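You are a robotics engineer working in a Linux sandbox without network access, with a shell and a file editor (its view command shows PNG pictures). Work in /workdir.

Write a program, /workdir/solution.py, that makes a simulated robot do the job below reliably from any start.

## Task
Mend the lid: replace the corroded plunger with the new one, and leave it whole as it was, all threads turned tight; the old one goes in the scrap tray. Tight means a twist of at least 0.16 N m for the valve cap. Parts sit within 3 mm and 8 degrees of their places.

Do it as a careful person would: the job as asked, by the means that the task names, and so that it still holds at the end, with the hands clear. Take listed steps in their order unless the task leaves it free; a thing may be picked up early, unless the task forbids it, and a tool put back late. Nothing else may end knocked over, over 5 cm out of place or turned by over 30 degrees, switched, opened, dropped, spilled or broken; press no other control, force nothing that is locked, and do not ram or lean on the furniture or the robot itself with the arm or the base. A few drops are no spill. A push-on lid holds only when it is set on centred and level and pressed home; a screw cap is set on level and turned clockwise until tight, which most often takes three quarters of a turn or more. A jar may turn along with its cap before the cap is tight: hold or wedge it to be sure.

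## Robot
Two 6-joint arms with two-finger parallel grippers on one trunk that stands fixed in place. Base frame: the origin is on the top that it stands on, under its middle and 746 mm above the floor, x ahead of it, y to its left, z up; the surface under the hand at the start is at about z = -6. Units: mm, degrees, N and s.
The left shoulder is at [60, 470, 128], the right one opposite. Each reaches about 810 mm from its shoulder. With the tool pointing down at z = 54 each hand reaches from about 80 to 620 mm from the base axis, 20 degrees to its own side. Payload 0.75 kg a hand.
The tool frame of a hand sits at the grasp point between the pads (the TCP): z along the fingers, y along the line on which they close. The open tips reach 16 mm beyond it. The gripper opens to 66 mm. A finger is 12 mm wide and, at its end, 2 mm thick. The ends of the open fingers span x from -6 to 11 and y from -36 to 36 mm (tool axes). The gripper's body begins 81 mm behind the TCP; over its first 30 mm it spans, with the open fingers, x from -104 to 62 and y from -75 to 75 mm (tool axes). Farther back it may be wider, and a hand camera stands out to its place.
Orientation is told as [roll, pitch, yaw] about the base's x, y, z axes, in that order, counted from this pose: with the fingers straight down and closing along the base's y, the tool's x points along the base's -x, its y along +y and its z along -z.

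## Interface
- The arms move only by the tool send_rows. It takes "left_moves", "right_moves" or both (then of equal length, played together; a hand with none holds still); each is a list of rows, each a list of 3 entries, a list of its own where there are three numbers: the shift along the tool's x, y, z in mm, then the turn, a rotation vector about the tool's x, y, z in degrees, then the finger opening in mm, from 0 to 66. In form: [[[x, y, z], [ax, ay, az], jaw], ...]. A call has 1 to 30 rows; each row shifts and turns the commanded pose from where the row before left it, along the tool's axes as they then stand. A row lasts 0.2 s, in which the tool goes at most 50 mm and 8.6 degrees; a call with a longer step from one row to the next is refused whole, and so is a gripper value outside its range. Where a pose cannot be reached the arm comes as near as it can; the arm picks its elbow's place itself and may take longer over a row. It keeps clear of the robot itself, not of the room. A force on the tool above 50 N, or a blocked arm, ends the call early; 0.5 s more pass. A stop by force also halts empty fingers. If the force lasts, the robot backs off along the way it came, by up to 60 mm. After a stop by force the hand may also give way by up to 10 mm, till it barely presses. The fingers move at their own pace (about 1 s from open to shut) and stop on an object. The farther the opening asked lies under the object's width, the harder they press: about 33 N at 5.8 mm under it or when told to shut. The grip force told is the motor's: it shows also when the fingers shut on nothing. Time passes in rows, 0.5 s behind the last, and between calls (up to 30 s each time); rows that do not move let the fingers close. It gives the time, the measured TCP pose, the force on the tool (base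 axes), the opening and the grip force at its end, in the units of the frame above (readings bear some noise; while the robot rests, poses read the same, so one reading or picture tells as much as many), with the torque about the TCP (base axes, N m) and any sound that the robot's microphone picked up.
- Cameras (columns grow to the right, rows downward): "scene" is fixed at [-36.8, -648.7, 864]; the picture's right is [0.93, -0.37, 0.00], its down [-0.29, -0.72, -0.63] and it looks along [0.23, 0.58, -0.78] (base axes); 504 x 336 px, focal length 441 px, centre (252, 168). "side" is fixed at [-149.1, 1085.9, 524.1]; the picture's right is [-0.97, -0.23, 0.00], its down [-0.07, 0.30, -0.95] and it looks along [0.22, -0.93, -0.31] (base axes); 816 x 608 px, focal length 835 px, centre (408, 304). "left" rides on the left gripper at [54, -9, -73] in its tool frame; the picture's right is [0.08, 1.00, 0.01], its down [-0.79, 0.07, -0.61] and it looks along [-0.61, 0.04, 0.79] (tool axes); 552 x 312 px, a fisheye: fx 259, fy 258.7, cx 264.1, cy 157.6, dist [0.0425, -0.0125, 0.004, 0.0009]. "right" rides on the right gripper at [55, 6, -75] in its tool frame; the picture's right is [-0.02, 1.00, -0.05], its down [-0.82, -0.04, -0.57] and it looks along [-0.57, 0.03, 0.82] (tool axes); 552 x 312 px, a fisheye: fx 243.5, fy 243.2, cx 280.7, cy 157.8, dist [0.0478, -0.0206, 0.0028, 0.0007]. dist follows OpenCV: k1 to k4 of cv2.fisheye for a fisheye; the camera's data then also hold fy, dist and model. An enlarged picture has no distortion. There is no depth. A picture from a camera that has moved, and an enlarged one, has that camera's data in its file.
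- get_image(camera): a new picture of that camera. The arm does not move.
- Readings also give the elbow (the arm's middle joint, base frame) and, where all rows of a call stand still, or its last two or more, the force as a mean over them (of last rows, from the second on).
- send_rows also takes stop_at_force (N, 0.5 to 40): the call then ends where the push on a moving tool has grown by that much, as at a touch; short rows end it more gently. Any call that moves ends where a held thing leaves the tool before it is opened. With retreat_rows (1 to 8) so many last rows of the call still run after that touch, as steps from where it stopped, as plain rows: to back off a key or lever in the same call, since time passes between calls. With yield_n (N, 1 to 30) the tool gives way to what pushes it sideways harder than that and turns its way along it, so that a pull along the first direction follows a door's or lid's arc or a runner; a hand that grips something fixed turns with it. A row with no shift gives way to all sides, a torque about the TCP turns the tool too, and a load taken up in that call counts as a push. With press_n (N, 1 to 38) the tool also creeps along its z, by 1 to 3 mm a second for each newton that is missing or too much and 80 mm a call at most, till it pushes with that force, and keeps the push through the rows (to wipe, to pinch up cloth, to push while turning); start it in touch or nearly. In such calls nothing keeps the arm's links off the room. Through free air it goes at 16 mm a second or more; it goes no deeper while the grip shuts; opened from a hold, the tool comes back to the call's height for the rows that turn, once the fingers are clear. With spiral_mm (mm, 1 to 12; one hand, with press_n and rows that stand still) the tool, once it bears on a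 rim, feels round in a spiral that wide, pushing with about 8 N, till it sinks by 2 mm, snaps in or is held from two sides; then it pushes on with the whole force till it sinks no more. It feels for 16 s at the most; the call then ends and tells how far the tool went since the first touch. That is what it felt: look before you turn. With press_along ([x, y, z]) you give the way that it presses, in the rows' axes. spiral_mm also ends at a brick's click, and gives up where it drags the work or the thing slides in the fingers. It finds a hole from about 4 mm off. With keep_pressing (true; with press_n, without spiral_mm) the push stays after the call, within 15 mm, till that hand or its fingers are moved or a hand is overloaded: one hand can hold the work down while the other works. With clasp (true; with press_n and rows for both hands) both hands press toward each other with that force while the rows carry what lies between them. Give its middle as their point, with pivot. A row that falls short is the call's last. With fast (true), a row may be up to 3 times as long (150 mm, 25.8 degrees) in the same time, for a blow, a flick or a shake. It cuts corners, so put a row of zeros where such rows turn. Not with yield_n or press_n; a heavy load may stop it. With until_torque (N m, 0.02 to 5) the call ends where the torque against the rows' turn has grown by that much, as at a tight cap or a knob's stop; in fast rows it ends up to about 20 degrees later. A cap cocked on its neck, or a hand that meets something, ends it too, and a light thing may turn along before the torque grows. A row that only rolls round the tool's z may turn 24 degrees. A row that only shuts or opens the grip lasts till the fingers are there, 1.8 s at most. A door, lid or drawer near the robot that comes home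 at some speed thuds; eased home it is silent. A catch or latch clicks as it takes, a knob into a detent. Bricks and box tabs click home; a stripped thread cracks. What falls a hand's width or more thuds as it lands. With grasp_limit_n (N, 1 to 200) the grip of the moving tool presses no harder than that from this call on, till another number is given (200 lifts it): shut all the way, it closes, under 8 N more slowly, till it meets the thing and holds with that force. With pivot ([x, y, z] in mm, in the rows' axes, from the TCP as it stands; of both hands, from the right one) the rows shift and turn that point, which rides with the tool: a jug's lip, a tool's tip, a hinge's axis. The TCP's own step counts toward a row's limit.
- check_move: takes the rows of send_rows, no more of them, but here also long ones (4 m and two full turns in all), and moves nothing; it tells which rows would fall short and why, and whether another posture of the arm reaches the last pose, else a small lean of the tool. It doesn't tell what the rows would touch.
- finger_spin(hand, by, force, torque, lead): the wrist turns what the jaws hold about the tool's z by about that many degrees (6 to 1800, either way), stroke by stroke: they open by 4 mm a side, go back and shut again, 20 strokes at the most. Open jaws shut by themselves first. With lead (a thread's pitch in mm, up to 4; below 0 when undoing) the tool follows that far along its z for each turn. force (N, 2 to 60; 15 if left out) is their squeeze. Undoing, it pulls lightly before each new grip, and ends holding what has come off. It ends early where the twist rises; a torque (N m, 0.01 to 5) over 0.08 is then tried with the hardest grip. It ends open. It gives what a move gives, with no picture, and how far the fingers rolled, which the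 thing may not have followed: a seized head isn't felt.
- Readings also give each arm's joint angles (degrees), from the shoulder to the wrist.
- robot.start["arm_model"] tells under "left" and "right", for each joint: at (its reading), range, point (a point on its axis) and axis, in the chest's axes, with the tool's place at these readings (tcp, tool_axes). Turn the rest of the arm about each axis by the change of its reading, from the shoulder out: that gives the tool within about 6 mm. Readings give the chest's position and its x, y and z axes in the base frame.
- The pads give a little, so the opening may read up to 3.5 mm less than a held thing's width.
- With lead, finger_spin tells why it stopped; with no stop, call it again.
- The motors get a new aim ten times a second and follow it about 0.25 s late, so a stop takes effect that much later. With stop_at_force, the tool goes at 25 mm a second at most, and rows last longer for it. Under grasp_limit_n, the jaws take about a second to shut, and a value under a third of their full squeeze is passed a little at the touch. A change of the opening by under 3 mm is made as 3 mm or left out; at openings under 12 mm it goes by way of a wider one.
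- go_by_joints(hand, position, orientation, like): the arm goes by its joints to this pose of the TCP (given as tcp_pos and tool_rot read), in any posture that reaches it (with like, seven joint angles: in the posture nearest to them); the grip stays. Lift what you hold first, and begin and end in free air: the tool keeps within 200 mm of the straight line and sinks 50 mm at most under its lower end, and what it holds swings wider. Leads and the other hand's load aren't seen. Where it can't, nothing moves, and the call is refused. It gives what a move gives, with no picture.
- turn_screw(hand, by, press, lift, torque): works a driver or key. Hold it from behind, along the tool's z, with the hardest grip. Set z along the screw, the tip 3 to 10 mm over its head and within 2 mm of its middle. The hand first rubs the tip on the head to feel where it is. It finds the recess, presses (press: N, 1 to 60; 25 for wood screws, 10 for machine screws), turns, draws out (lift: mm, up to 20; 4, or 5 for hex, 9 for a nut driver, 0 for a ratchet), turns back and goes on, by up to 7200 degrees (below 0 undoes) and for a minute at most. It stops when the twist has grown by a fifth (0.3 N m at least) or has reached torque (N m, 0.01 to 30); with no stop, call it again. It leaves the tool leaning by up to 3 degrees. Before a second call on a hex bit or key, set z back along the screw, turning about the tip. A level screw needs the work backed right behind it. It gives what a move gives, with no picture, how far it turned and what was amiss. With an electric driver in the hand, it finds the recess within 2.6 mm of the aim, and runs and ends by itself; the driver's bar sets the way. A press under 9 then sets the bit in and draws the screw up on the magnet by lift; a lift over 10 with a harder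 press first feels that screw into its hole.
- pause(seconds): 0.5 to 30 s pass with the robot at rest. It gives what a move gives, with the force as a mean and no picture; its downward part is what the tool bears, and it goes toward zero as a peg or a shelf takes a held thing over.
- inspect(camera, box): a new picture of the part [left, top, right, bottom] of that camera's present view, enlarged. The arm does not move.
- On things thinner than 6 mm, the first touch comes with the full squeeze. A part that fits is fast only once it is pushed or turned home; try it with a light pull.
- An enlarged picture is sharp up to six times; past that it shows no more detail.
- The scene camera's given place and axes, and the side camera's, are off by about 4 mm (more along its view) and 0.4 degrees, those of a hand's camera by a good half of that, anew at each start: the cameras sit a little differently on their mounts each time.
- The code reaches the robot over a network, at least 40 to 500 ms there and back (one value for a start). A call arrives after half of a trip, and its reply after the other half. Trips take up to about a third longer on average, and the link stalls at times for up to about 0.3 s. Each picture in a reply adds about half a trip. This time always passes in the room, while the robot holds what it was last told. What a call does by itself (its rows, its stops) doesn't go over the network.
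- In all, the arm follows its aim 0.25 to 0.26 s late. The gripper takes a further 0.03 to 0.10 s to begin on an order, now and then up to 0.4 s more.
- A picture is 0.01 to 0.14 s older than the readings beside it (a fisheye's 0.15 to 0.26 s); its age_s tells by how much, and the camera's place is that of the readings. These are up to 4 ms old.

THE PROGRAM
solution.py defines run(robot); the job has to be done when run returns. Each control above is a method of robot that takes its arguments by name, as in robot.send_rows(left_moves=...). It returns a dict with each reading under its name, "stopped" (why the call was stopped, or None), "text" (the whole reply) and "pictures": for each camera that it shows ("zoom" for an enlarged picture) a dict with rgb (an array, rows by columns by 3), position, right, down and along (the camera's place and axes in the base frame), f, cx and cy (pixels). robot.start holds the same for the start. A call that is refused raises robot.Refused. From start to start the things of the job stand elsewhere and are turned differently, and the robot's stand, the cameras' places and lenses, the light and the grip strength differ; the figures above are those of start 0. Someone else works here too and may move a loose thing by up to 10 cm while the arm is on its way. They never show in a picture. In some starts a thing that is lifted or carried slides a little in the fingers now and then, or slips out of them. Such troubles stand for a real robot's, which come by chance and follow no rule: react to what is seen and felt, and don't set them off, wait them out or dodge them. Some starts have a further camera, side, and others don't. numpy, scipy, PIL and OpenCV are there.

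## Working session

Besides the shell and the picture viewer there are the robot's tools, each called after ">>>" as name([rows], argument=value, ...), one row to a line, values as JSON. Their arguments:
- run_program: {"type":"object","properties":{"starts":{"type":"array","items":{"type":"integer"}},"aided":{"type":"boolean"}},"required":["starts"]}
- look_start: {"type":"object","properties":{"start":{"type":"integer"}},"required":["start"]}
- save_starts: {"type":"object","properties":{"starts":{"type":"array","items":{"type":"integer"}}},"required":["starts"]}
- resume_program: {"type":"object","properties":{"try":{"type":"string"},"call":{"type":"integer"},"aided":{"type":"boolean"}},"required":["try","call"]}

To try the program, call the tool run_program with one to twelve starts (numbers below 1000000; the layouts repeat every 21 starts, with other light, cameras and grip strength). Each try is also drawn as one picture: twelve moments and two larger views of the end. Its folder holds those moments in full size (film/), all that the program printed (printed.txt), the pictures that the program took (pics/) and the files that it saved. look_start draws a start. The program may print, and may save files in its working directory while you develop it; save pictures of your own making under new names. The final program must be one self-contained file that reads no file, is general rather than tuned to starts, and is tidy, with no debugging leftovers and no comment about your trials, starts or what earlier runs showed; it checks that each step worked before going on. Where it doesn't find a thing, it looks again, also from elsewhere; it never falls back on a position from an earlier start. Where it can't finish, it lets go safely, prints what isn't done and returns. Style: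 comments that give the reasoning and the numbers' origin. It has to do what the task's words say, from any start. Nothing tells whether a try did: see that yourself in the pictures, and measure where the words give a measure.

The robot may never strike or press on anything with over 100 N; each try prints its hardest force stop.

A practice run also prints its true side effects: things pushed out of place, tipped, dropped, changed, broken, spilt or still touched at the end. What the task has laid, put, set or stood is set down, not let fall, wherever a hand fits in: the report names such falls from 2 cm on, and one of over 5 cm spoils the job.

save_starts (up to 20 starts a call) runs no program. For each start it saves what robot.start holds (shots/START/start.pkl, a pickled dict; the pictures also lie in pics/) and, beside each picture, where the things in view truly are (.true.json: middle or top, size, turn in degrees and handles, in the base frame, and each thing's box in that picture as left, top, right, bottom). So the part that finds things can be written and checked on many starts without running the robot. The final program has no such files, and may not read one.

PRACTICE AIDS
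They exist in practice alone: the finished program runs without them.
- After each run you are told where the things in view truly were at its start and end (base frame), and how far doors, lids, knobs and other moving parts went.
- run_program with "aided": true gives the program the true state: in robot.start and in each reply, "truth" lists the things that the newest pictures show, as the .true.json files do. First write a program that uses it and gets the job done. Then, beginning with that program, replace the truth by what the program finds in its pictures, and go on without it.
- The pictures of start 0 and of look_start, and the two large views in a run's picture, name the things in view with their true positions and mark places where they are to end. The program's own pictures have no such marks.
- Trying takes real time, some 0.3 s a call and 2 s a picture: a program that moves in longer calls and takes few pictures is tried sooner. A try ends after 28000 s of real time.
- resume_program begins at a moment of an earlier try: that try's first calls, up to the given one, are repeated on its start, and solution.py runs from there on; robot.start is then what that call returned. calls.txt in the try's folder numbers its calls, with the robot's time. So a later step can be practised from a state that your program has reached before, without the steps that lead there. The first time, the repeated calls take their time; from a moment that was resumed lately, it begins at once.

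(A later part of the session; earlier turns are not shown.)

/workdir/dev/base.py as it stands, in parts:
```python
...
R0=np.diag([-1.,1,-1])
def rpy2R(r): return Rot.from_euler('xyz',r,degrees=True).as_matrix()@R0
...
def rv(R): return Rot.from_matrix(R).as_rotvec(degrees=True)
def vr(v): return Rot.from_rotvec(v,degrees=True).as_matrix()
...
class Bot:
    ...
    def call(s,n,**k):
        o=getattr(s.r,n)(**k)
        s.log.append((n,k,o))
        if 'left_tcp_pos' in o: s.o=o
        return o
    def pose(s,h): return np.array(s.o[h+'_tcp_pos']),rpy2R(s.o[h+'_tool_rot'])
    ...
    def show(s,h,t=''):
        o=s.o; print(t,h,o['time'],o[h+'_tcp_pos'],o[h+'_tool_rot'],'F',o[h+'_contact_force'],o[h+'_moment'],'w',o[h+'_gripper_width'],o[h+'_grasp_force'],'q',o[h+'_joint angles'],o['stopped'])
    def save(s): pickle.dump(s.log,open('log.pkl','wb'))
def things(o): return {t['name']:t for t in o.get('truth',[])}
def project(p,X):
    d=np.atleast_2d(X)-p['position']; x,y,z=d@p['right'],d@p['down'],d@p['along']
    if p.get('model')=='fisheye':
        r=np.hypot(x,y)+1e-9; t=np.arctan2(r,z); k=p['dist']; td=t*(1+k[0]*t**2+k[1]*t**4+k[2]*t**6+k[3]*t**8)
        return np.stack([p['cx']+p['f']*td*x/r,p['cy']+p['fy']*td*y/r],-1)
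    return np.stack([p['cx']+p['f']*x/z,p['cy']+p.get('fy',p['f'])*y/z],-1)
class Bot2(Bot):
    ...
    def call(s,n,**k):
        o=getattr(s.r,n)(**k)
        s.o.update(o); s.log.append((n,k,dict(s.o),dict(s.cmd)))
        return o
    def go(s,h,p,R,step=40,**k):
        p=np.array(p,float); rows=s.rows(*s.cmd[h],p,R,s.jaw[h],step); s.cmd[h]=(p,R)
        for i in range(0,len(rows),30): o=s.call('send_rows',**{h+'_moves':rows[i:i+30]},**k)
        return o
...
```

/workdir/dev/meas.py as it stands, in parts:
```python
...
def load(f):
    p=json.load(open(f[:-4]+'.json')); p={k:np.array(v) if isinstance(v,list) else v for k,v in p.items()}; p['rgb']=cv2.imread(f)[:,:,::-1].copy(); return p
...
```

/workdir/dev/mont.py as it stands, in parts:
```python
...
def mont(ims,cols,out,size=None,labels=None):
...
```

View /workdir/dev/a.png

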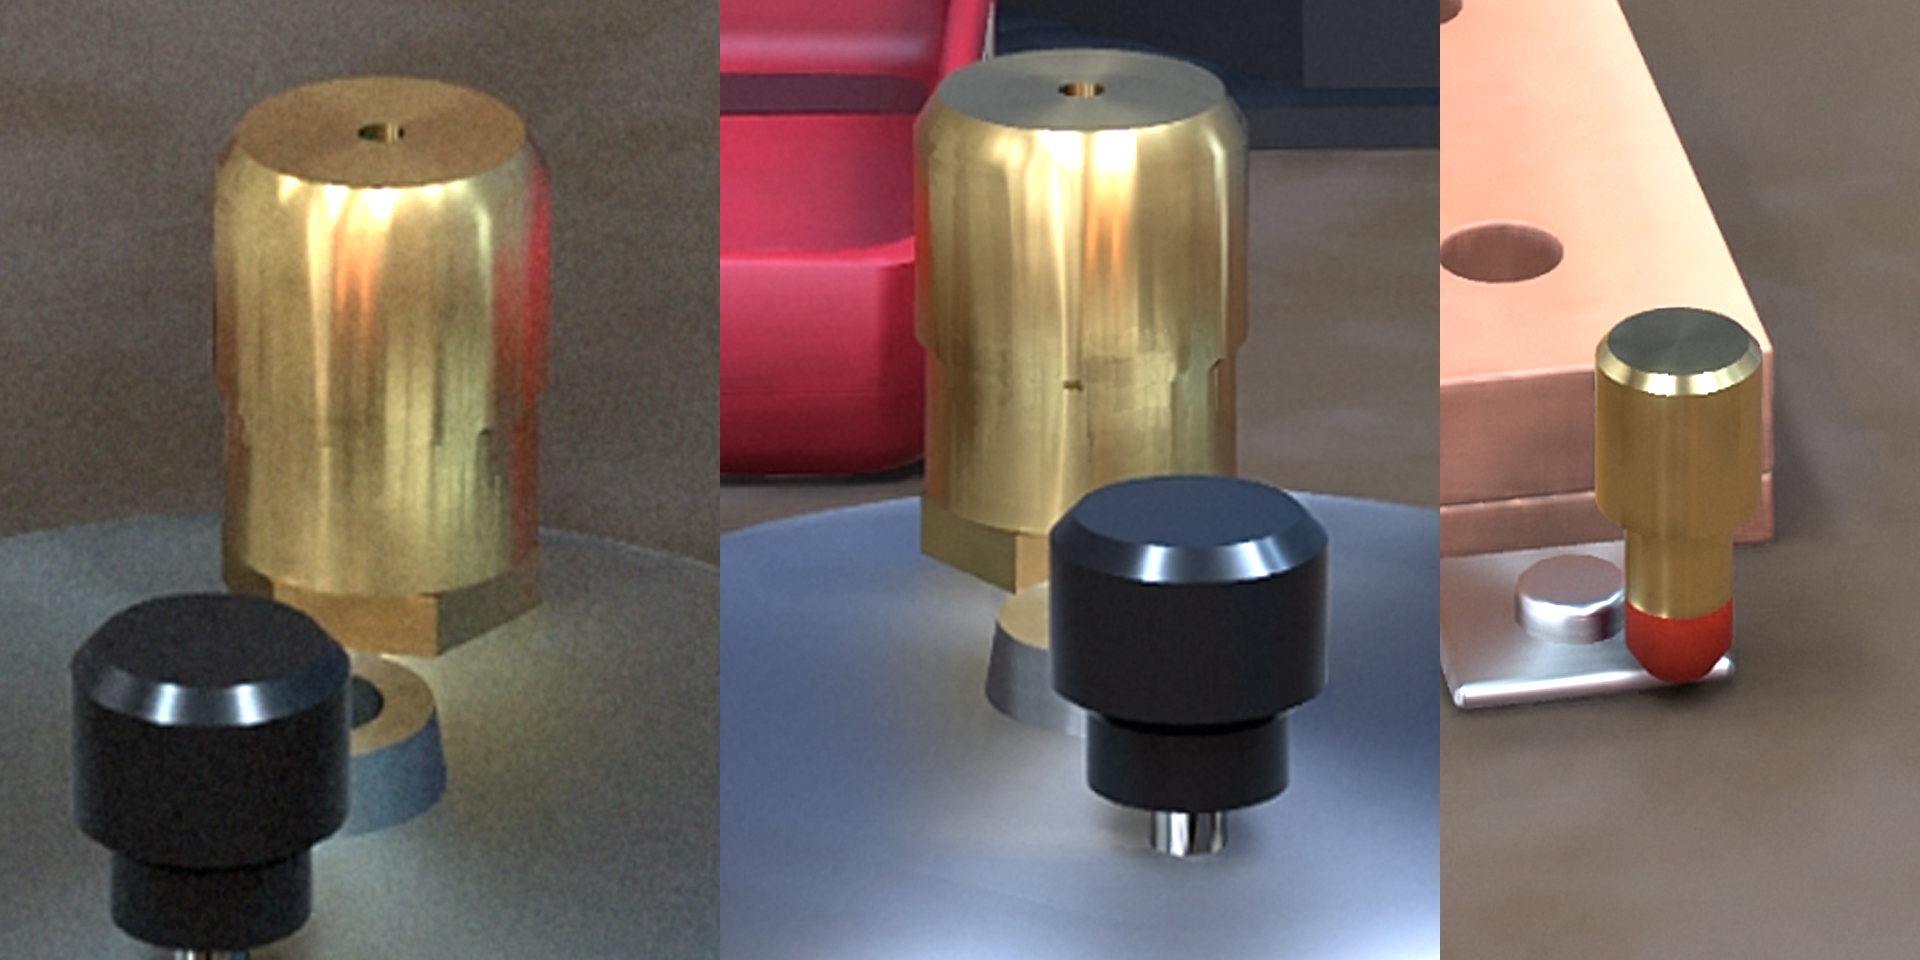

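```bash
cd /workdir; cat > dev/fit0.py <<'E'
from scipy.optimize import least_squares
def rays(p,uv):
    uv=np.atleast_2d(uv).astype(float); x=(uv[:,0]-p['cx'])/p['f']; y=(uv[:,1]-p['cy'])/p.get('fy',p['f'])
    if p.get('model')=='fisheye':
        td=np.hypot(x,y)+1e-9; t=td.copy(); k=p['dist']
        for _ in range(8): t=td/(1+k[0]*t**2+k[1]*t**4+k[2]*t**6+k[3]*t**8)
        d=np.stack([np.sin(t)*x/td,np.sin(t)*y/td,np.cos(t)],-1)
    else: d=np.stack([x,y,np.ones_like(x)],-1); d/=np.linalg.norm(d,axis=1)[:,None]
    return d@np.array([p['right'],p['down'],p['along']])
LID=[(0,4,75,120),(0,30,10,24),(0,30,6,16),(36,57.5,12,40),(36,57.5,2,12),(-35,46,9,24)]
def ring(cs):
    P=[];T=[]
    for x,z,r,n in cs:
        a=np.arange(int(n))*2*np.pi/n; P.append(np.stack([x+r*np.cos(a),r*np.sin(a),z+0*a],1)); T.append(np.stack([-np.sin(a),np.cos(a),0*a],1))
    return np.vstack(P),np.vstack(T)
def edges(p,im,X,T,w):
    u=project(p,X); t=project(p,X+.1*T)-u; t/=np.linalg.norm(t,axis=1)[:,None]; n=t[:,::-1]*[1,-1]
    s=np.arange(-w,w+.1,.25); g=(u[:,None]+s[None,:,None]*n[:,None]).astype(np.float32)
    a=cv2.remap(im,g[...,0]+.5*n[:,:1].astype(np.float32),g[...,1]+.5*n[:,1:].astype(np.float32),cv2.INTER_CUBIC)-cv2.remap(im,g[...,0]-.5*n[:,:1].astype(np.float32),g[...,1]-.5*n[:,1:].astype(np.float32),cv2.INTER_CUBIC)
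    m=np.linalg.norm(a,axis=2); k=(m*np.exp(-.3*(s/w)**2)).argmax(1); H,W=im.shape[:2]
    ok=(m[np.arange(len(k)),k]>3)&(k>0)&(k<len(s)-1)&(u[:,0]>w+2)&(u[:,1]>w+2)&(u[:,0]<W-w-2)&(u[:,1]<H-w-2)
    return u+s[k][:,None]*n,n,ok
def fitlid(p,c,R,s,model=LID,ws=(12,8,5,3,2,2)):
    im=cv2.GaussianBlur(p['rgb'].astype(np.float32),(0,0),.8); P,T=ring(model); P=P*s
    for w in ws:
        w*=p['f']/250
        e,n,ok=edges(p,im,P@R.T+c,T@R.T,w)
        f=lambda x:np.r_[((project(p,P@(vr(x[3:])@R).T+c+x[:3])-e)*n).sum(1)[ok],x[3:]*.05*w]
        r=least_squares(f,np.zeros(6),loss='cauchy',f_scale=w/5); c=c+r.x[:3]; R=vr(r.x[3:])@R
    return c,R,(e,n,ok),np.median(abs(r.fun))
E
cat > dev/an1.py <<'E'
import sys; sys.path.insert(0,'dev')
from base import *; from mont import mont
exec(open('dev/fit0.py').read())
L=pickle.load(open('runs/005_start0/log.pkl','rb'))
V=[(l[2],l[2]['pictures']['right']) for l in L[1:] if l[0]=='get_image' and l[1]['camera']=='right']
hole=[(275,57),(275,137),(271,108),(266,90),(264,104),(281,130),(265,144),(251,103),(277,60)]
ims=[];F=[]
for (o,p),h in zip(V,hole):
    c=np.array([164,-56,-6.]); R=vr([0,0,-86]); cap=c+R@[34,0,54]
    a=cap-p['position']; a/=np.linalg.norm(a); Q=vr(np.degrees(np.cross(a,rays(p,h)[0])))
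    c=p['position']+Q@(c-p['position']); R=Q@R
    c,R,E,res=fitlid(p,c,R,.94); F.append((p,c,R,E))
    im=cv2.resize(p['rgb'][:,:,::-1],None,fx=2,fy=2)
    for u in project(p,ring(LID)[0]*.94@R.T+c): cv2.circle(im,tuple((u*2+1).astype(int)),1,(0,0,255),-1)
    ims.append(im[:480,300:860])
    # true from read
    Rt=vr([0,0,-86])@R.T; tcp=np.array(o['right_tcp_pos'])
    print(tcp,o['right_tool_rot'],'dTCP',Rt@(tcp-c)+[164,-56,-6]-tcp,'drot',rv(Rt),round(res,2),o['right_joint angles'])
mont(ims,3,'dev/a.png')
def model(g): return [(0,4,75,120),(0,g[0],g[1],24),(0,g[0],g[2],16),(g[3],g[4],g[5],40),(g[3],g[4],2,12),(g[6],g[7],g[8],24)]
def f(x):
    P=ring(model(x[:9]))[0]*.94
    return np.concatenate([((project(p,P@(vr(y[3:])@R).T+c+y[:3])-e)*n).sum(1)[ok] for (p,c,R,(e,n,ok)),y in zip(F,x[9:].reshape(-1,6))])
r=least_squares(f,np.r_[30,10,6,36,57.5,12,-35,46,9,np.zeros(6*len(F))],loss='cauchy',f_scale=.4); print(r.x[:9])
E
python3 dev/an1.py
```

```text
[170.  -95.  173.1] [-1.3, -0.5, 0.0] dTCP [ 9.04  2.99 -2.48] drot [-2.27 -0.85 -0.42] 0.23 [74.1, 7.5, 0.0, 91.2, -0.8, 82.5, 74.1]
[167.4 -92.1 172.8] [-1.2, 28.8, -0.9] dTCP [ 6.74  1.28 -6.65] drot [-1.7  -0.82  0.95] 0.23 [61.8, 15.3, 0.0, 85.1, 24.9, 94.5, 61.1]
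[169.9 -90.8 120.5] [-1.6, 15.3, -0.2] dTCP [ 6.22  1.18 -5.06] drot [-1.95 -0.48  1.13] 0.22 [67.1, 14.3, 0.0, 93.4, 13.7, 80.1, 63.8]
[170.2 -90.6 100.1] [-1.4, 0.2, -0.1] dTCP [ 6.7   2.16 -2.62] drot [-2.02 -1.75  2.15] 0.24 [73.9, 12.0, 0.0, 99.4, -0.2, 70.0, 74.0]
[172.2 -91.4  78.6] [-0.5, -0.9, -0.2] dTCP [ 6.83  2.16 -2.52] drot [-2.03 -1.77  2.4 ] 0.18 [74.0, 12.9, 0.0, 102.6, -1.1, 64.8, 74.6]
[170.1 -95.5  78.4] [-1.1, 1.3, 59.3] dTCP [ 2.4   3.2  -2.46] drot [-2.29 -1.78  2.98] 0.21 [74.0, 12.9, 0.0, 102.6, -0.8, 66.1, 15.0]
[170.9 -94.   79.6] [0.2, 1.6, 119.0] dTCP [-0.39 -0.55 -2.46] drot [-2.26 -1.96  2.89] 0.2 [74.1, 12.9, 0.0, 102.3, -1.1, 66.1, -44.5]
[169.6 -93.4  79.4] [-0.7, -1.3, -44.9] dTCP [ 8.31 -0.69 -1.89] drot [-2.41 -1.06  0.29] 0.25 [74.2, 12.9, 0.0, 102.3, -0.8, 66.0, 119.4]
[170.1 -94.2 164.6] [-2.0, -0.3, -1.0] dTCP [ 8.79  2.77 -2.58] drot [-2.25 -0.9  -0.1 ] 0.2 [74.1, 8.4, 0.0, 91.6, -0.8, 81.8, 75.1]
[ 26.45  10.58   6.66  36.15  56.68  12.15 -36.13  44.3    9.12]
```

View /workdir/dev/a.png

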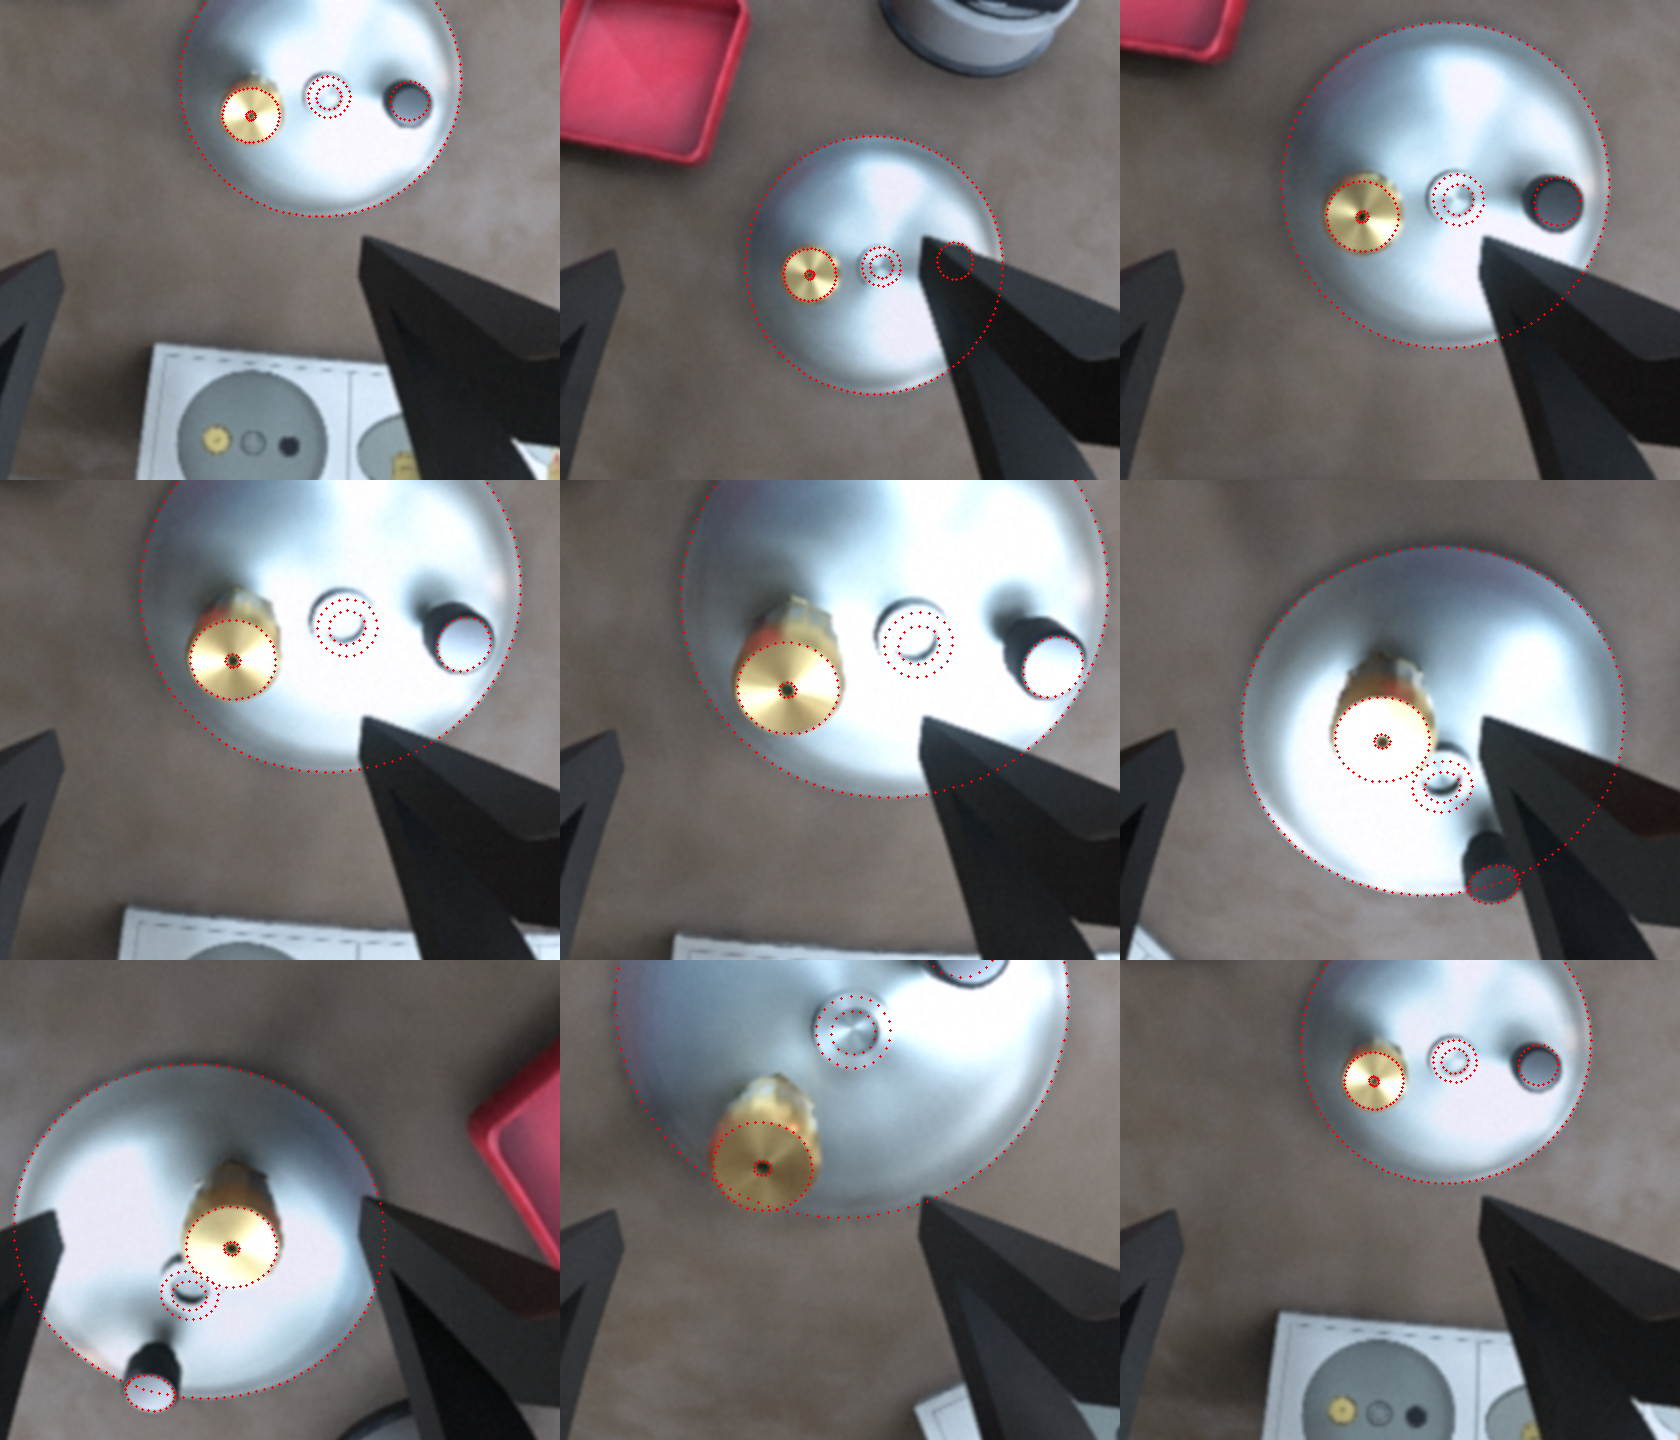

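```bash
cd /workdir; cat >> dev/base.py <<'E'
J6=[0,1,3,4,5,6]
class Kin:
    def __init__(s,start,h):
        m=start['arm_model'][h]; c=np.array(start['chest position'])
        s.q0=np.array(m['at'])[J6]; s.pt=np.array(m['point'])[J6]+c; s.ax=np.array(m['axis'])[J6]; s.tcp=np.array(m['tcp'])+c
        s.R=Rot.from_matrix(np.array(m['tool_axes']).T).as_matrix(); s.rng=np.array(m['range'])[J6]
    def fk(s,q):
        R=np.eye(3); t=np.zeros(3); A=[];P=[]
        for a,p,d in zip(s.ax,s.pt,q-s.q0):
            A.append(R@a); P.append(R@p+t); Q=vr(a/np.linalg.norm(a)*d); t=t+R@(p-Q@p); R=R@Q
        x=R@s.tcp+t; A=np.array(A); P=np.array(P)
        return x,R@s.R,np.vstack([np.radians(np.cross(A,x-P).T),A.T])
    def ik(s,p,R,q):
        q=np.array(q,float)
        for _ in range(30):
            x,Q,J=s.fk(q); e=np.r_[p-x,rv(R@Q.T)]
            if abs(e).max()<1e-3: break
            d=np.linalg.solve(J.T@J+1e-4*np.eye(6),J.T@e); q+=d*min(1,20/abs(d).max())
        return q
E
cat > dev/e3.py <<'E'
def run(robot):
    b=Bot2(robot); h='right'; K=Kin(robot.start,h)
    def qm(): return K.ik(*b.pose(h),np.array(b.o[h+'_joint angles'])[J6])
    def path(qs):
        rows=[]
        for q in qs:
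            p,R,_=K.fk(q); p0,Ra=b.cmd[h]; rows.append([(Ra.T@(p-p0)).tolist(),rv(Ra.T@R).tolist(),66]); b.cmd[h]=(p,R)
        b.call('send_rows',right_moves=rows)
    def tau(): return K.fk(qm())[2].T@np.r_[np.degrees(b.o[h+'_mean force'])/1000,b.o[h+'_moment']]
    try:
        p,R=b.pose(h); b.go(h,[200,p[1],max(p[2],230)],R0)
        b.go(h,[180,-90,150],R0)
        q0=K.ik(*b.cmd[h],qm())
        for a in np.r_[np.arange(0,1.3,.2),np.arange(1.2,-1.3,-.2),np.arange(-1.2,1.3,.2)]:
            path([q0+a]*3); print('%.1f'%a,qm()-q0,tau())
        rng=np.random.default_rng(0)
        for rep,amps in ((1,np.linspace(1.6,.3,24)),(2,np.linspace(1.0,.2,14))):
          for i in range(6):
            q=q0+rng.uniform(-.6,.6,6)
            path([q+a*(-1)**k for k,a in enumerate(amps) for _ in range(rep)]+[q]*2); print('dither',rep,qm()-q,b.pose(h)[0]-b.cmd[h][0],b.o[h+'_contact_force'],b.o['time'])
    finally: b.save()
E
cat dev/base.py dev/e3.py > solution.py
```

```text
(no output)
```

>>> run_program(starts=[8,9], aided=true)

```text
start 8: the program crashed; ended at 42 s after 36 calls; force stops 0; side effects: none; picture: runs/006_start8/film.png
truly, at the start (base frame, mm): aluminium cooker lid middle [257.0, -102.0, 15.0], turned -96.0 degrees; vent weight middle [261.0, -66.0, 31.0], turned -96.0 degrees; new plunger middle [8.0, -142.0, 9.0], turned -121.0 degrees; valve cap middle [253.0, -139.0, 39.0], turned 103.0 degrees; scrap top [185.0, -261.0, -1.0], turned -84.0 degrees; scrap tray middle [185.0, -261.0, 6.0], turned -84.0 degrees; lidless cooker pot middle [513.0, -392.0, 68.0], turned -102.0 degrees
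truly, at the end (base frame, mm): aluminium cooker lid middle [257.0, -102.0, 15.0], turned -96.0 degrees; vent weight middle [261.0, -66.0, 31.0], turned -96.0 degrees; new plunger middle [8.0, -142.0, 9.0], turned -121.0 degrees; valve cap middle [253.0, -139.0, 39.0], turned 103.0 degrees; scrap top [185.0, -261.0, -1.0], turned -84.0 degrees; scrap tray middle [185.0, -261.0, 6.0], turned -84.0 degrees; lid leaflet middle [451.0, 40.0, 127.0], turned -87.0 degrees
 -0.02  0.09]
-0.2 [ 0.12  1.05  0.34 -0.69  0.07 -0.02] [ 0.34  1.91  1.32  0.33 -0.06  0.12]
-0.4 [-0.    0.97 -0.04 -0.86  0.07 -0.1 ] [ 0.34  1.92  1.4   0.32 -0.05  0.12]
-0.6 [-0.35  0.77 -0.24 -0.91 -0.08 -0.55] [ 0.29  1.9   1.27  0.29 -0.15  0.12]
-0.8 [-0.33  0.54 -0.47 -1.49 -0.44 -0.49] [ 0.32  1.62  0.7   0.12 -0.27 -0.09]
-1.0 [-0.62  0.31 -0.47 -1.56 -0.66 -0.48] [ 0.22  1.8   0.96  0.29 -0.16  0.09]
-1.2 [-0.82  0.13 -0.79 -1.62 -0.92 -0.88] [ 0.3   1.87  0.9   0.33 -0.22  0.14]
-1.2 [-0.82  0.13 -0.79 -1.62 -0.92 -0.88] [ 0.26  1.46  0.4   0.28 -0.36  0.13]
-1.0 [-0.81  0.08 -0.81 -1.68 -0.97 -0.86] [ 0.17  0.81 -0.21  0.19 -0.66  0.06]
-0.8 [-0.8   0.08 -0.81 -1.49 -0.92 -0.69] [ 0.03  0.13 -1.59  0.07 -1.19 -0.02]
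-0.6 [-0.83  0.04 -0.66 -1.17 -0.7  -0.69] [-0.2  -0.51 -2.09 -0.08 -1.29 -0.05]
-0.4 [-0.58  0.1  -0.77 -1.2  -0.24 -0.33] [-0.29 -0.68 -0.69 -0.18 -0.07 -0.1 ]
-0.2 [-0.49  0.05 -0.39 -0.88 -0.25 -0.1 ] [-0.25 -0.96 -1.3  -0.11 -0.5  -0.08]
-0.0 [-0.24  0.21 -0.46 -0.87  0.3   0.25] [-0.26 -0.85 -0.86 -0.17 -0.24 -0.09]
0.2 [-0.18  0.32 -0.23 -0.54  0.28  0.34] [-0.19 -1.3  -1.28 -0.21 -0.27 -0.07]
0.4 [ 0.16  0.47  0.15 -0.21  0.37  0.3 ] [-0.26 -1.12 -1.03 -0.21 -0.21 -0.06]
0.6 [ 0.26  0.65  0.42 -0.22  0.64  0.5 ] [-0.36 -1.27 -1.04 -0.24 -0.18 -0.11]
0.8 [0.39 0.86 0.37 0.12 0.78 0.65] [-0.2  -1.21 -1.13 -0.22 -0.26 -0.11]
1.0 [0.71 1.24 0.59 0.17 1.14 1.05] [-0.35 -1.01 -0.53 -0.25  0.08 -0.1 ]
1.2 [0.74 1.28 0.94 0.51 1.05 1.08] [-0.25 -1.29 -1.39 -0.25 -0.28 -0.08]
Traceback (most recent call last):
  File "solution.py", line 91, in run
    path([q+a*(-1)**k for k,a in enumerate(amps) for _ in range(rep)]+[q]*2); print('dither',rep,qm()-q,b.pose(h)[0]-b.cmd[h][0],b.o[h+'_contact_force'],b.o['time'])
    ~~~~^^^^^^^^^^^^^^^^^^^^^^^^^^^^^^^^^^^^^^^^^^^^^^^^^^^^^^^^^^^^^^^^^^^^
  File "solution.py", line 79, in path
    b.call('send_rows',right_moves=rows)
    ~~~~~~^^^^^^^^^^^^^^^^^^^^^^^^^^^^^^
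  File "solution.py", line 43, in call
    o=getattr(s.r,n)(**k)
Refused: row 2 steps farther than a row can; nothing moved

start 9: the program crashed; ended at 49 s after 36 calls; force stops 0; side effects: none; picture: runs/006_start9/film.png
truly, at the start (base frame, mm): aluminium cooker lid middle [132.0, 182.0, 18.0], turned -69.0 degrees; vent weight middle [118.0, 218.0, 34.0], turned -69.0 degrees; new plunger middle [14.0, 322.0, 11.0], turned 72.0 degrees; valve cap middle [146.0, 146.0, 41.0], turned -69.0 degrees; scrap top [217.0, 10.0, 0.0], turned -81.0 degrees; lidless cooker pot middle [494.0, -342.0, 76.0], turned -125.0 degrees; lid leaflet middle [387.0, 245.0, 137.0], turned -76.0 degrees
truly, at the end (base frame, mm): aluminium cooker lid middle [132.0, 182.0, 18.0], turned -69.0 degrees; vent weight middle [118.0, 218.0, 34.0], turned -69.0 degrees; new plunger middle [14.0, 322.0, 11.0], turned 72.0 degrees; valve cap middle [146.0, 146.0, 41.0], turned -69.0 degrees; scrap top [217.0, 10.0, 0.0], turned -81.0 degrees; scrap tray middle [217.0, 10.0, 7.0], turned -81.0 degrees; lid leaflet middle [387.0, 245.0, 137.0], turned -76.0 degrees; lidless cooker pot middle [494.0, -342.0, 76.0], turned -125.0 degrees
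 -0.06  0.14]
-0.2 [ 0.39  0.97  0.78 -1.36 -0.17  0.53] [ 0.21  1.66  1.08  0.2  -0.2   0.04]
-0.4 [ 0.17  0.76  0.47 -1.45 -0.42  0.22] [ 0.38  1.61  0.58  0.31 -0.35  0.09]
-0.6 [-0.16  0.7   0.26 -1.46 -0.47 -0.22] [0.26 1.99 1.52 0.27 0.01 0.11]
-0.8 [-0.33  0.4   0.19 -1.53 -0.87 -0.47] [ 0.3   1.77  1.21  0.3  -0.16  0.08]
-1.0 [-0.31  0.21 -0.06 -2.11 -0.93 -0.44] [ 0.27  1.79  1.27  0.27 -0.05  0.1 ]
-1.2 [-0.54 -0.12 -0.15 -2.11 -1.15 -0.68] [ 0.4   1.65  0.88  0.34 -0.14  0.08]
-1.2 [-0.54 -0.12 -0.15 -2.11 -1.15 -0.68] [ 0.24  1.66  0.84  0.3  -0.16  0.13]
-1.0 [-0.51 -0.07 -0.22 -2.31 -1.19 -0.4 ] [ 0.04  1.13  0.12  0.04 -0.59 -0.08]
-0.8 [-0.52 -0.14 -0.13 -1.82 -1.05 -0.42] [ 0.16  0.6  -0.39  0.2  -0.54  0.05]
-0.6 [-0.51 -0.13 -0.14 -1.86 -0.95 -0.41] [-0.21 -0.42 -1.39 -0.21 -0.76 -0.05]
-0.4 [-0.53 -0.1  -0.16 -1.63 -0.68 -0.37] [-0.22 -0.84 -1.49 -0.28 -0.7  -0.12]
-0.2 [-0.42 -0.11  0.   -1.2  -0.49 -0.36] [-0.3  -1.03 -1.5  -0.3  -0.52 -0.11]
-0.0 [-0.08  0.14  0.17 -1.23 -0.16  0.19] [-0.32 -1.26 -1.12 -0.27 -0.23 -0.11]
0.2 [ 0.1   0.25  0.59 -0.92  0.03  0.61] [-0.27 -1.14 -0.9  -0.15 -0.14 -0.09]
0.4 [ 0.38  0.51  0.51 -0.86  0.39  0.98] [-0.21 -1.14 -0.9  -0.19 -0.11 -0.11]
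0.6 [ 0.41  0.62  0.82 -0.53  0.28  1.03] [-0.33 -1.31 -1.21 -0.23 -0.1   0.04]
0.8 [ 0.77  0.94  1.14 -0.2   0.68  1.  ] [-0.17 -0.94 -0.67 -0.13 -0.06 -0.04]
1.0 [0.74 1.09 1.19 0.11 0.87 1.09] [-0.24 -0.87 -0.62 -0.22  0.05 -0.06]
1.2 [1.   1.12 1.55 0.05 0.78 1.46] [-0.36 -1.17 -1.07 -0.23 -0.23 -0.1 ]
Traceback (most recent call last):
  File "solution.py", line 91, in run
    path([q+a*(-1)**k for k,a in enumerate(amps) for _ in range(rep)]+[q]*2); print('dither',rep,qm()-q,b.pose(h)[0]-b.cmd[h][0],b.o[h+'_contact_force'],b.o['time'])
    ~~~~^^^^^^^^^^^^^^^^^^^^^^^^^^^^^^^^^^^^^^^^^^^^^^^^^^^^^^^^^^^^^^^^^^^^
  File "solution.py", line 79, in path
    b.call('send_rows',right_moves=rows)
    ~~~~~~^^^^^^^^^^^^^^^^^^^^^^^^^^^^^^
  File "solution.py", line 43, in call
    o=getattr(s.r,n)(**k)
Refused: row 2 steps farther than a row can; nothing moved
```

```bash
cd /workdir; for R in $(ls -d runs/*|tail -2); do echo $R; head -33 $R/printed.txt; done
```

```text
runs/006_start8
0.0 [-0.21  0.15  0.15 -0.73  0.62  0.15] [-0.41  0.83  3.27 -0.19  1.94 -0.1 ]
0.2 [-0.17  0.23  0.21 -0.47  0.37  0.23] [-0.19 -0.24  0.97 -0.21  0.92 -0.05]
0.4 [ 0.18  0.43  0.1  -0.43  0.49  0.67] [-0.3  -0.95 -0.36 -0.12  0.16 -0.07]
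0.6 [ 0.25  0.75  0.31 -0.17  0.87  0.79] [-0.28 -0.94 -0.58 -0.12  0.01 -0.06]
0.8 [0.35 0.78 0.37 0.19 0.99 0.69] [-0.16 -1.42 -1.3  -0.11 -0.27  0.07]
1.0 [0.73 0.92 0.79 0.23 1.07 1.16] [-0.17 -1.25 -1.08 -0.17 -0.2  -0.14]
1.2 [0.86 1.28 0.96 0.64 1.38 1.37] [-0.21 -1.   -1.09  0.02 -0.16  0.04]
1.2 [0.86 1.27 0.99 0.64 1.35 1.37] [-0.29 -1.14 -1.46 -0.05 -0.34  0.07]
1.0 [0.85 1.29 0.96 0.63 1.36 1.17] [-0.17 -0.28  0.66  0.07  0.54  0.11]
0.8 [0.86 1.28 0.97 0.56 1.24 1.19] [0.05 0.65 2.12 0.13 1.13 0.1 ]
0.6 [ 0.9   1.28  0.82 -0.12  1.1   1.01] [0.16 1.   2.71 0.15 1.46 0.04]
0.4 [ 0.84  1.3   0.79 -0.24  0.76  0.78] [0.29 1.35 1.98 0.29 0.79 0.11]
0.2 [ 0.59  1.25  0.41 -0.43  0.71  0.48] [0.25 1.47 2.15 0.23 0.72 0.09]
0.0 [ 0.39  1.26  0.43 -0.61  0.22  0.33] [ 0.24  1.71  1.09  0.24 -0.02  0.09]
-0.2 [ 0.12  1.05  0.34 -0.69  0.07 -0.02] [ 0.34  1.91  1.32  0.33 -0.06  0.12]
-0.4 [-0.    0.97 -0.04 -0.86  0.07 -0.1 ] [ 0.34  1.92  1.4   0.32 -0.05  0.12]
-0.6 [-0.35  0.77 -0.24 -0.91 -0.08 -0.55] [ 0.29  1.9   1.27  0.29 -0.15  0.12]
-0.8 [-0.33  0.54 -0.47 -1.49 -0.44 -0.49] [ 0.32  1.62  0.7   0.12 -0.27 -0.09]
-1.0 [-0.62  0.31 -0.47 -1.56 -0.66 -0.48] [ 0.22  1.8   0.96  0.29 -0.16  0.09]
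-1.2 [-0.82  0.13 -0.79 -1.62 -0.92 -0.88] [ 0.3   1.87  0.9   0.33 -0.22  0.14]
-1.2 [-0.82  0.13 -0.79 -1.62 -0.92 -0.88] [ 0.26  1.46  0.4   0.28 -0.36  0.13]
-1.0 [-0.81  0.08 -0.81 -1.68 -0.97 -0.86] [ 0.17  0.81 -0.21  0.19 -0.66  0.06]
-0.8 [-0.8   0.08 -0.81 -1.49 -0.92 -0.69] [ 0.03  0.13 -1.59  0.07 -1.19 -0.02]
-0.6 [-0.83  0.04 -0.66 -1.17 -0.7  -0.69] [-0.2  -0.51 -2.09 -0.08 -1.29 -0.05]
-0.4 [-0.58  0.1  -0.77 -1.2  -0.24 -0.33] [-0.29 -0.68 -0.69 -0.18 -0.07 -0.1 ]
-0.2 [-0.49  0.05 -0.39 -0.88 -0.25 -0.1 ] [-0.25 -0.96 -1.3  -0.11 -0.5  -0.08]
-0.0 [-0.24  0.21 -0.46 -0.87  0.3   0.25] [-0.26 -0.85 -0.86 -0.17 -0.24 -0.09]
0.2 [-0.18  0.32 -0.23 -0.54  0.28  0.34] [-0.19 -1.3  -1.28 -0.21 -0.27 -0.07]
0.4 [ 0.16  0.47  0.15 -0.21  0.37  0.3 ] [-0.26 -1.12 -1.03 -0.21 -0.21 -0.06]
0.6 [ 0.26  0.65  0.42 -0.22  0.64  0.5 ] [-0.36 -1.27 -1.04 -0.24 -0.18 -0.11]
0.8 [0.39 0.86 0.37 0.12 0.78 0.65] [-0.2  -1.21 -1.13 -0.22 -0.26 -0.11]
1.0 [0.71 1.24 0.59 0.17 1.14 1.05] [-0.35 -1.01 -0.53 -0.25  0.08 -0.1 ]
1.2 [0.74 1.28 0.94 0.51 1.05 1.08] [-0.25 -1.29 -1.39 -0.25 -0.28 -0.08]
runs/006_start9
0.0 [-0.05  0.22  0.89 -0.86 -0.11  0.25] [-0.38  0.68  3.1  -0.14  1.77 -0.06]
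0.2 [ 0.12  0.24  0.9  -0.85 -0.14  0.52] [-0.35 -0.13  0.7  -0.32  0.66 -0.13]
0.4 [ 0.4   0.57  0.88 -0.79  0.41  0.98] [-0.2  -0.29  0.82 -0.12  0.66 -0.11]
0.6 [ 0.43  0.62  0.82 -0.56  0.38  0.96] [-0.3  -1.16 -0.88 -0.17  0.09  0.05]
0.8 [ 0.73  0.85  1.11 -0.21  0.48  0.97] [-0.25 -1.13 -0.97 -0.26 -0.15 -0.11]
1.0 [ 1.    1.03  1.22 -0.33  0.68  1.47] [-0.27 -1.17 -1.01 -0.21 -0.17 -0.1 ]
1.2 [1.22 1.4  1.3  0.01 1.26 1.58] [-0.27 -0.77 -0.28 -0.2   0.14 -0.1 ]
1.2 [1.22 1.4  1.3  0.01 1.26 1.58] [-0.24 -0.73 -0.09 -0.15  0.2  -0.07]
1.0 [ 1.25  1.39  1.35 -0.05  1.09  1.63] [ 0.12 -0.25  0.34  0.08  0.41  0.03]
0.8 [ 1.22  1.41  1.33 -0.13  0.97  1.62] [0.1  0.45 0.61 0.23 0.28 0.11]
0.6 [ 1.24  1.49  1.23 -0.4   0.81  1.62] [0.16 1.01 1.35 0.21 0.43 0.12]
0.4 [ 0.94  1.46  1.28 -0.41  0.38  1.22] [0.2  1.28 1.12 0.26 0.18 0.15]
0.2 [ 0.77  1.42  0.89 -0.8   0.28  0.96] [ 0.34  1.47  0.83  0.22 -0.09  0.13]
0.0 [ 0.5   1.34  0.81 -0.85  0.21  0.61] [ 0.27  1.81  1.24  0.27 -0.06  0.14]
-0.2 [ 0.39  0.97  0.78 -1.36 -0.17  0.53] [ 0.21  1.66  1.08  0.2  -0.2   0.04]
-0.4 [ 0.17  0.76  0.47 -1.45 -0.42  0.22] [ 0.38  1.61  0.58  0.31 -0.35  0.09]
-0.6 [-0.16  0.7   0.26 -1.46 -0.47 -0.22] [0.26 1.99 1.52 0.27 0.01 0.11]
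-0.8 [-0.33  0.4   0.19 -1.53 -0.87 -0.47] [ 0.3   1.77  1.21  0.3  -0.16  0.08]
-1.0 [-0.31  0.21 -0.06 -2.11 -0.93 -0.44] [ 0.27  1.79  1.27  0.27 -0.05  0.1 ]
-1.2 [-0.54 -0.12 -0.15 -2.11 -1.15 -0.68] [ 0.4   1.65  0.88  0.34 -0.14  0.08]
-1.2 [-0.54 -0.12 -0.15 -2.11 -1.15 -0.68] [ 0.24  1.66  0.84  0.3  -0.16  0.13]
-1.0 [-0.51 -0.07 -0.22 -2.31 -1.19 -0.4 ] [ 0.04  1.13  0.12  0.04 -0.59 -0.08]
-0.8 [-0.52 -0.14 -0.13 -1.82 -1.05 -0.42] [ 0.16  0.6  -0.39  0.2  -0.54  0.05]
-0.6 [-0.51 -0.13 -0.14 -1.86 -0.95 -0.41] [-0.21 -0.42 -1.39 -0.21 -0.76 -0.05]
-0.4 [-0.53 -0.1  -0.16 -1.63 -0.68 -0.37] [-0.22 -0.84 -1.49 -0.28 -0.7  -0.12]
-0.2 [-0.42 -0.11  0.   -1.2  -0.49 -0.36] [-0.3  -1.03 -1.5  -0.3  -0.52 -0.11]
-0.0 [-0.08  0.14  0.17 -1.23 -0.16  0.19] [-0.32 -1.26 -1.12 -0.27 -0.23 -0.11]
0.2 [ 0.1   0.25  0.59 -0.92  0.03  0.61] [-0.27 -1.14 -0.9  -0.15 -0.14 -0.09]
0.4 [ 0.38  0.51  0.51 -0.86  0.39  0.98] [-0.21 -1.14 -0.9  -0.19 -0.11 -0.11]
0.6 [ 0.41  0.62  0.82 -0.53  0.28  1.03] [-0.33 -1.31 -1.21 -0.23 -0.1   0.04]
0.8 [ 0.77  0.94  1.14 -0.2   0.68  1.  ] [-0.17 -0.94 -0.67 -0.13 -0.06 -0.04]
1.0 [0.74 1.09 1.19 0.11 0.87 1.09] [-0.24 -0.87 -0.62 -0.22  0.05 -0.06]
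1.2 [1.   1.12 1.55 0.05 0.78 1.46] [-0.36 -1.17 -1.07 -0.23 -0.23 -0.1 ]
```

```bash
cd /workdir; cat >> dev/base.py <<'E'
BAND=np.array([.35,.6,.35,.12,.15,.12])
class Bot3(Bot2):
    def __init__(s,r):
        super().__init__(r); s.K={h:Kin(r.start,h) for h in('left','right')}
    def q(s,h): return s.K[h].ik(*s.pose(h),np.array(s.o[h+'_joint angles'])[J6])
    def sync(s,h): s.cmd[h]=s.pose(h)
    def fine(s,h,p,R,tol=.6,n=8,v=False):
        K=s.K[h]; p=np.array(p,float); qt=K.ik(p,R,s.q(h)); q0=s.q(h)
        b=getattr(s,'b'+h,np.zeros(6))
        for i in range(n):
            e=qt-q0; u=np.where(abs(e)>.04,np.sign(e),0)
            qc=qt+b+u*BAND*.9; s.go(h,*K.fk(qc)[:2]); q=s.q(h)
            lag=qc-q; mv=abs(q-q0)>.06
            b=np.where(mv,b+(1 if i==0 else .6)*(lag-np.sign(q-q0)*BAND-b),np.clip(b+u*.06,lag-BAND,lag+BAND)); q0=q
            err=s.pose(h)[0]-p
            if v: print('   ',i,err,q-qt,b)
            if np.linalg.norm(err)<tol: break
        setattr(s,'b'+h,b); print('fine',i+1,err,rv(s.pose(h)[1]@R.T))
    def tr(s,cam,*names):
        T=things(s.call('get_image',camera=cam))
        for n,t in T.items():
            if n in ('aluminium cooker lid','valve cap','corroded plunger')+names: print('     T',n,t['centre'],t['yaw'],t['tilt'],t['foot_top_z'])
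        return T
E
cat > dev/e4.py <<'E'
def run(robot):
    b=Bot3(robot); h='right'; T=things(robot.start)
    cap=np.array(T['valve cap']['centre']); cap[2]=T['valve cap']['foot_top_z'][1]
    try:
        for h,sg in(('left',1),('right',-1)):
            p,R=b.pose(h); b.go(h,[200,p[1],max(p[2],230)],R0); b.go(h,[230,sg*300,230],R0)
        R=vr([2.1,1.5,0])@rpy2R([0,0,60]); c=cap-[3.8,-1.2,1]
        b.go(h,c+[0,0,60],R)
        for d in ([0,0,50],[2,0,50],[0,2,50],[0,0,48],[0,0,30]): b.fine(h,c+d,R,v=True)
        b.fine(h,c+[0,0,-3],R); b.tr(h)
        b.jaw[h]=0; b.go(h,*b.cmd[h]); b.show(h,'grip'); b.tr(h)
        for i in range(6):
            o=b.call('finger_spin',hand=h,by=-120 if i<2 else -360,force=30,lead=-2); print(o['text']); b.tr(h)
            if o[h+'_grasp_force']>3: break
        b.sync(h); b.go(h,b.cmd[h][0]+[0,0,50],b.cmd[h][1]); b.show(h); b.tr(h)
        b.call('inspect',camera=h,box=[170,0,370,200])
        b.go(h,b.cmd[h][0]+[40,0,0],b.cmd[h][1]); b.call('inspect',camera=h,box=[170,0,370,200])
    finally: b.save()
E
cat dev/base.py dev/e4.py > solution.py
```

```text
(no output)
```

>>> run_program(starts=[0], aided=true)

```text
start 0: the program ran to its end; ended at 159 s after 48 calls; force stops 0; side effects: cl cap is still touched; picture: runs/007_start0/film.png
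truly, at the start (base frame, mm): aluminium cooker lid middle [164.0, -56.0, 12.0], turned -86.0 degrees; vent weight middle [162.0, -23.0, 27.0], turned -86.0 degrees; new plunger middle [41.0, 125.0, 6.0], turned -52.0 degrees; valve cap middle [167.0, -90.0, 33.0], turned -86.0 degrees; scrap top [50.0, -191.0, -2.0], turned -105.0 degrees; lid leaflet middle [440.0, 33.0, 118.0], turned -95.0 degrees; lidless cooker pot middle [359.0, -479.0, 77.0], turned -134.0 degrees; scrap tray middle [50.0, -191.0, 5.0], turned -105.0 degrees
truly, at the end (base frame, mm): aluminium cooker lid middle [139.0, -82.0, 49.0], turned -29.0 degrees; vent weight middle [109.0, -64.0, 61.0], turned -29.0 degrees; new plunger middle [41.0, 125.0, 6.0], turned -52.0 degrees; valve cap middle [168.0, -96.0, 72.0], turned 19.0 degrees; corroded plunger middle [168.0, -96.0, 70.0], turned -29.0 degrees; scrap top [50.0, -191.0, -2.0], turned -105.0 degrees; scrap tray middle [50.0, -191.0, 5.0], turned -105.0 degrees; lid leaflet middle [440.0, 33.0, 118.0], turned -95.0 degrees; lidless cooker pot middle [359.0, -479.0, 77.0], turned -134.0 degrees
ooker lid [164.0, -56.0, 12.0] -86.0 0 [-6.0, 31.0]
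     T valve cap [167.0, -90.0, 33.0] -86.0 0 [17.0, 48.0]
grip right 48.3 [163.6, -89.0, 43.8] [2.3, -1.0, 60.0] F [1.6, 5.1, -0.4] [-0.1, 0.07, 0.01] w 24.4 33.2 q [73.8, 15.0, 0.0, 107.0, 2.3, 56.5, 12.5] None
     T aluminium cooker lid [164.0, -58.0, 12.0] -85.0 0 [-6.0, 31.0]
     T valve cap [167.0, -91.0, 33.0] -85.0 0 [17.0, 48.0]
time: 121.1
left_tcp_pos: [230.0, 300.3, 230.8]
left_tool_rot: [-0.7, -0.3, -0.1]
left_contact_force: [-0.1, 0.7, -0.8]
left_mean force: [-0.21, 0.5, -0.44]
left_moment: [-0.02, -0.12, -0.02]
left_gripper_width: 65.9
left_grasp_force: 0.0
left_joint angles: [44.7, -23.0, 0.0, 112.3, 0.4, 90.0, 44.5]
left_elbow: [15.9, 514.0, 427.0]
right_tcp_pos: [167.9, -84.7, 38.2]
right_tool_rot: [-1.1, 1.1, -111.8]
right_contact_force: [0.2, -2.4, -0.4]
right_mean force: [0.22, -2.55, 0.29]
right_moment: [0.04, -0.08, 0.1]
right_gripper_width: 65.9
right_grasp_force: 0.0
right_joint angles: [73.8, 16.5, 0.0, 105.9, 1.2, 56.3, -175.0]
right_elbow: [100.2, -333.0, 398.9]
chest position: [-0.1, -0.2, 128.0]
chest axes: [[1.0, 0.0, 0.0], [0.0, 1.0, 0.0], [0.0, 0.0, 1.0]]
fingers rolled: -113.0
strokes: 5
     T aluminium cooker lid [137.0, -74.0, 12.0] -26.0 0 [-6.0, 31.0]
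     T valve cap [168.0, -89.0, 33.0] 20.0 0 [17.0, 48.0]
time: 153.6
left_tcp_pos: [230.0, 300.3, 230.8]
left_tool_rot: [-0.7, -0.3, -0.1]
left_contact_force: [0.0, 1.7, -0.8]
left_moment: [0.02, -0.11, -0.03]
left_gripper_width: 65.9
left_grasp_force: 0.0
left_joint angles: [44.7, -23.0, 0.0, 112.3, 0.4, 90.0, 44.5]
left_elbow: [15.9, 514.0, 427.0]
right_tcp_pos: [167.3, -81.9, 38.5]
right_tool_rot: [-0.2, 2.0, -110.5]
right_contact_force: [0.7, -0.4, -0.9]
right_moment: [0.13, 0.06, -0.09]
right_gripper_width: 22.9
right_grasp_force: 32.6
right_joint angles: [74.5, 16.5, 0.0, 105.8, 0.0, 55.6, -175.0]
right_elbow: [98.0, -332.9, 398.9]
chest position: [-0.1, -0.2, 128.0]
chest axes: [[1.0, 0.0, 0.0], [0.0, 1.0, 0.0], [0.0, 0.0, 1.0]]
fingers rolled: -2.0
strokes: 3
stopped: the arm has no room for the strokes
     T aluminium cooker lid [139.0, -75.0, 12.0] -26.0 0 [-6.0, 31.0]
     T valve cap [169.0, -90.0, 33.0] 20.0 0 [17.0, 48.0]
 right 155.5 [166.2, -86.2, 76.2] [0.1, 0.1, -110.2] F [0.8, 1.0, -8.9] [0.12, -0.09, -0.16] w 22.2 32.6 q [74.6, 13.4, 0.0, 102.3, -0.2, 64.2, -175.1] None
     T aluminium cooker lid [139.0, -82.0, 49.0] -29.0 7 [19.0, 79.0]
     T valve cap [168.0, -96.0, 72.0] 19.0 7 [55.0, 89.0]
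```

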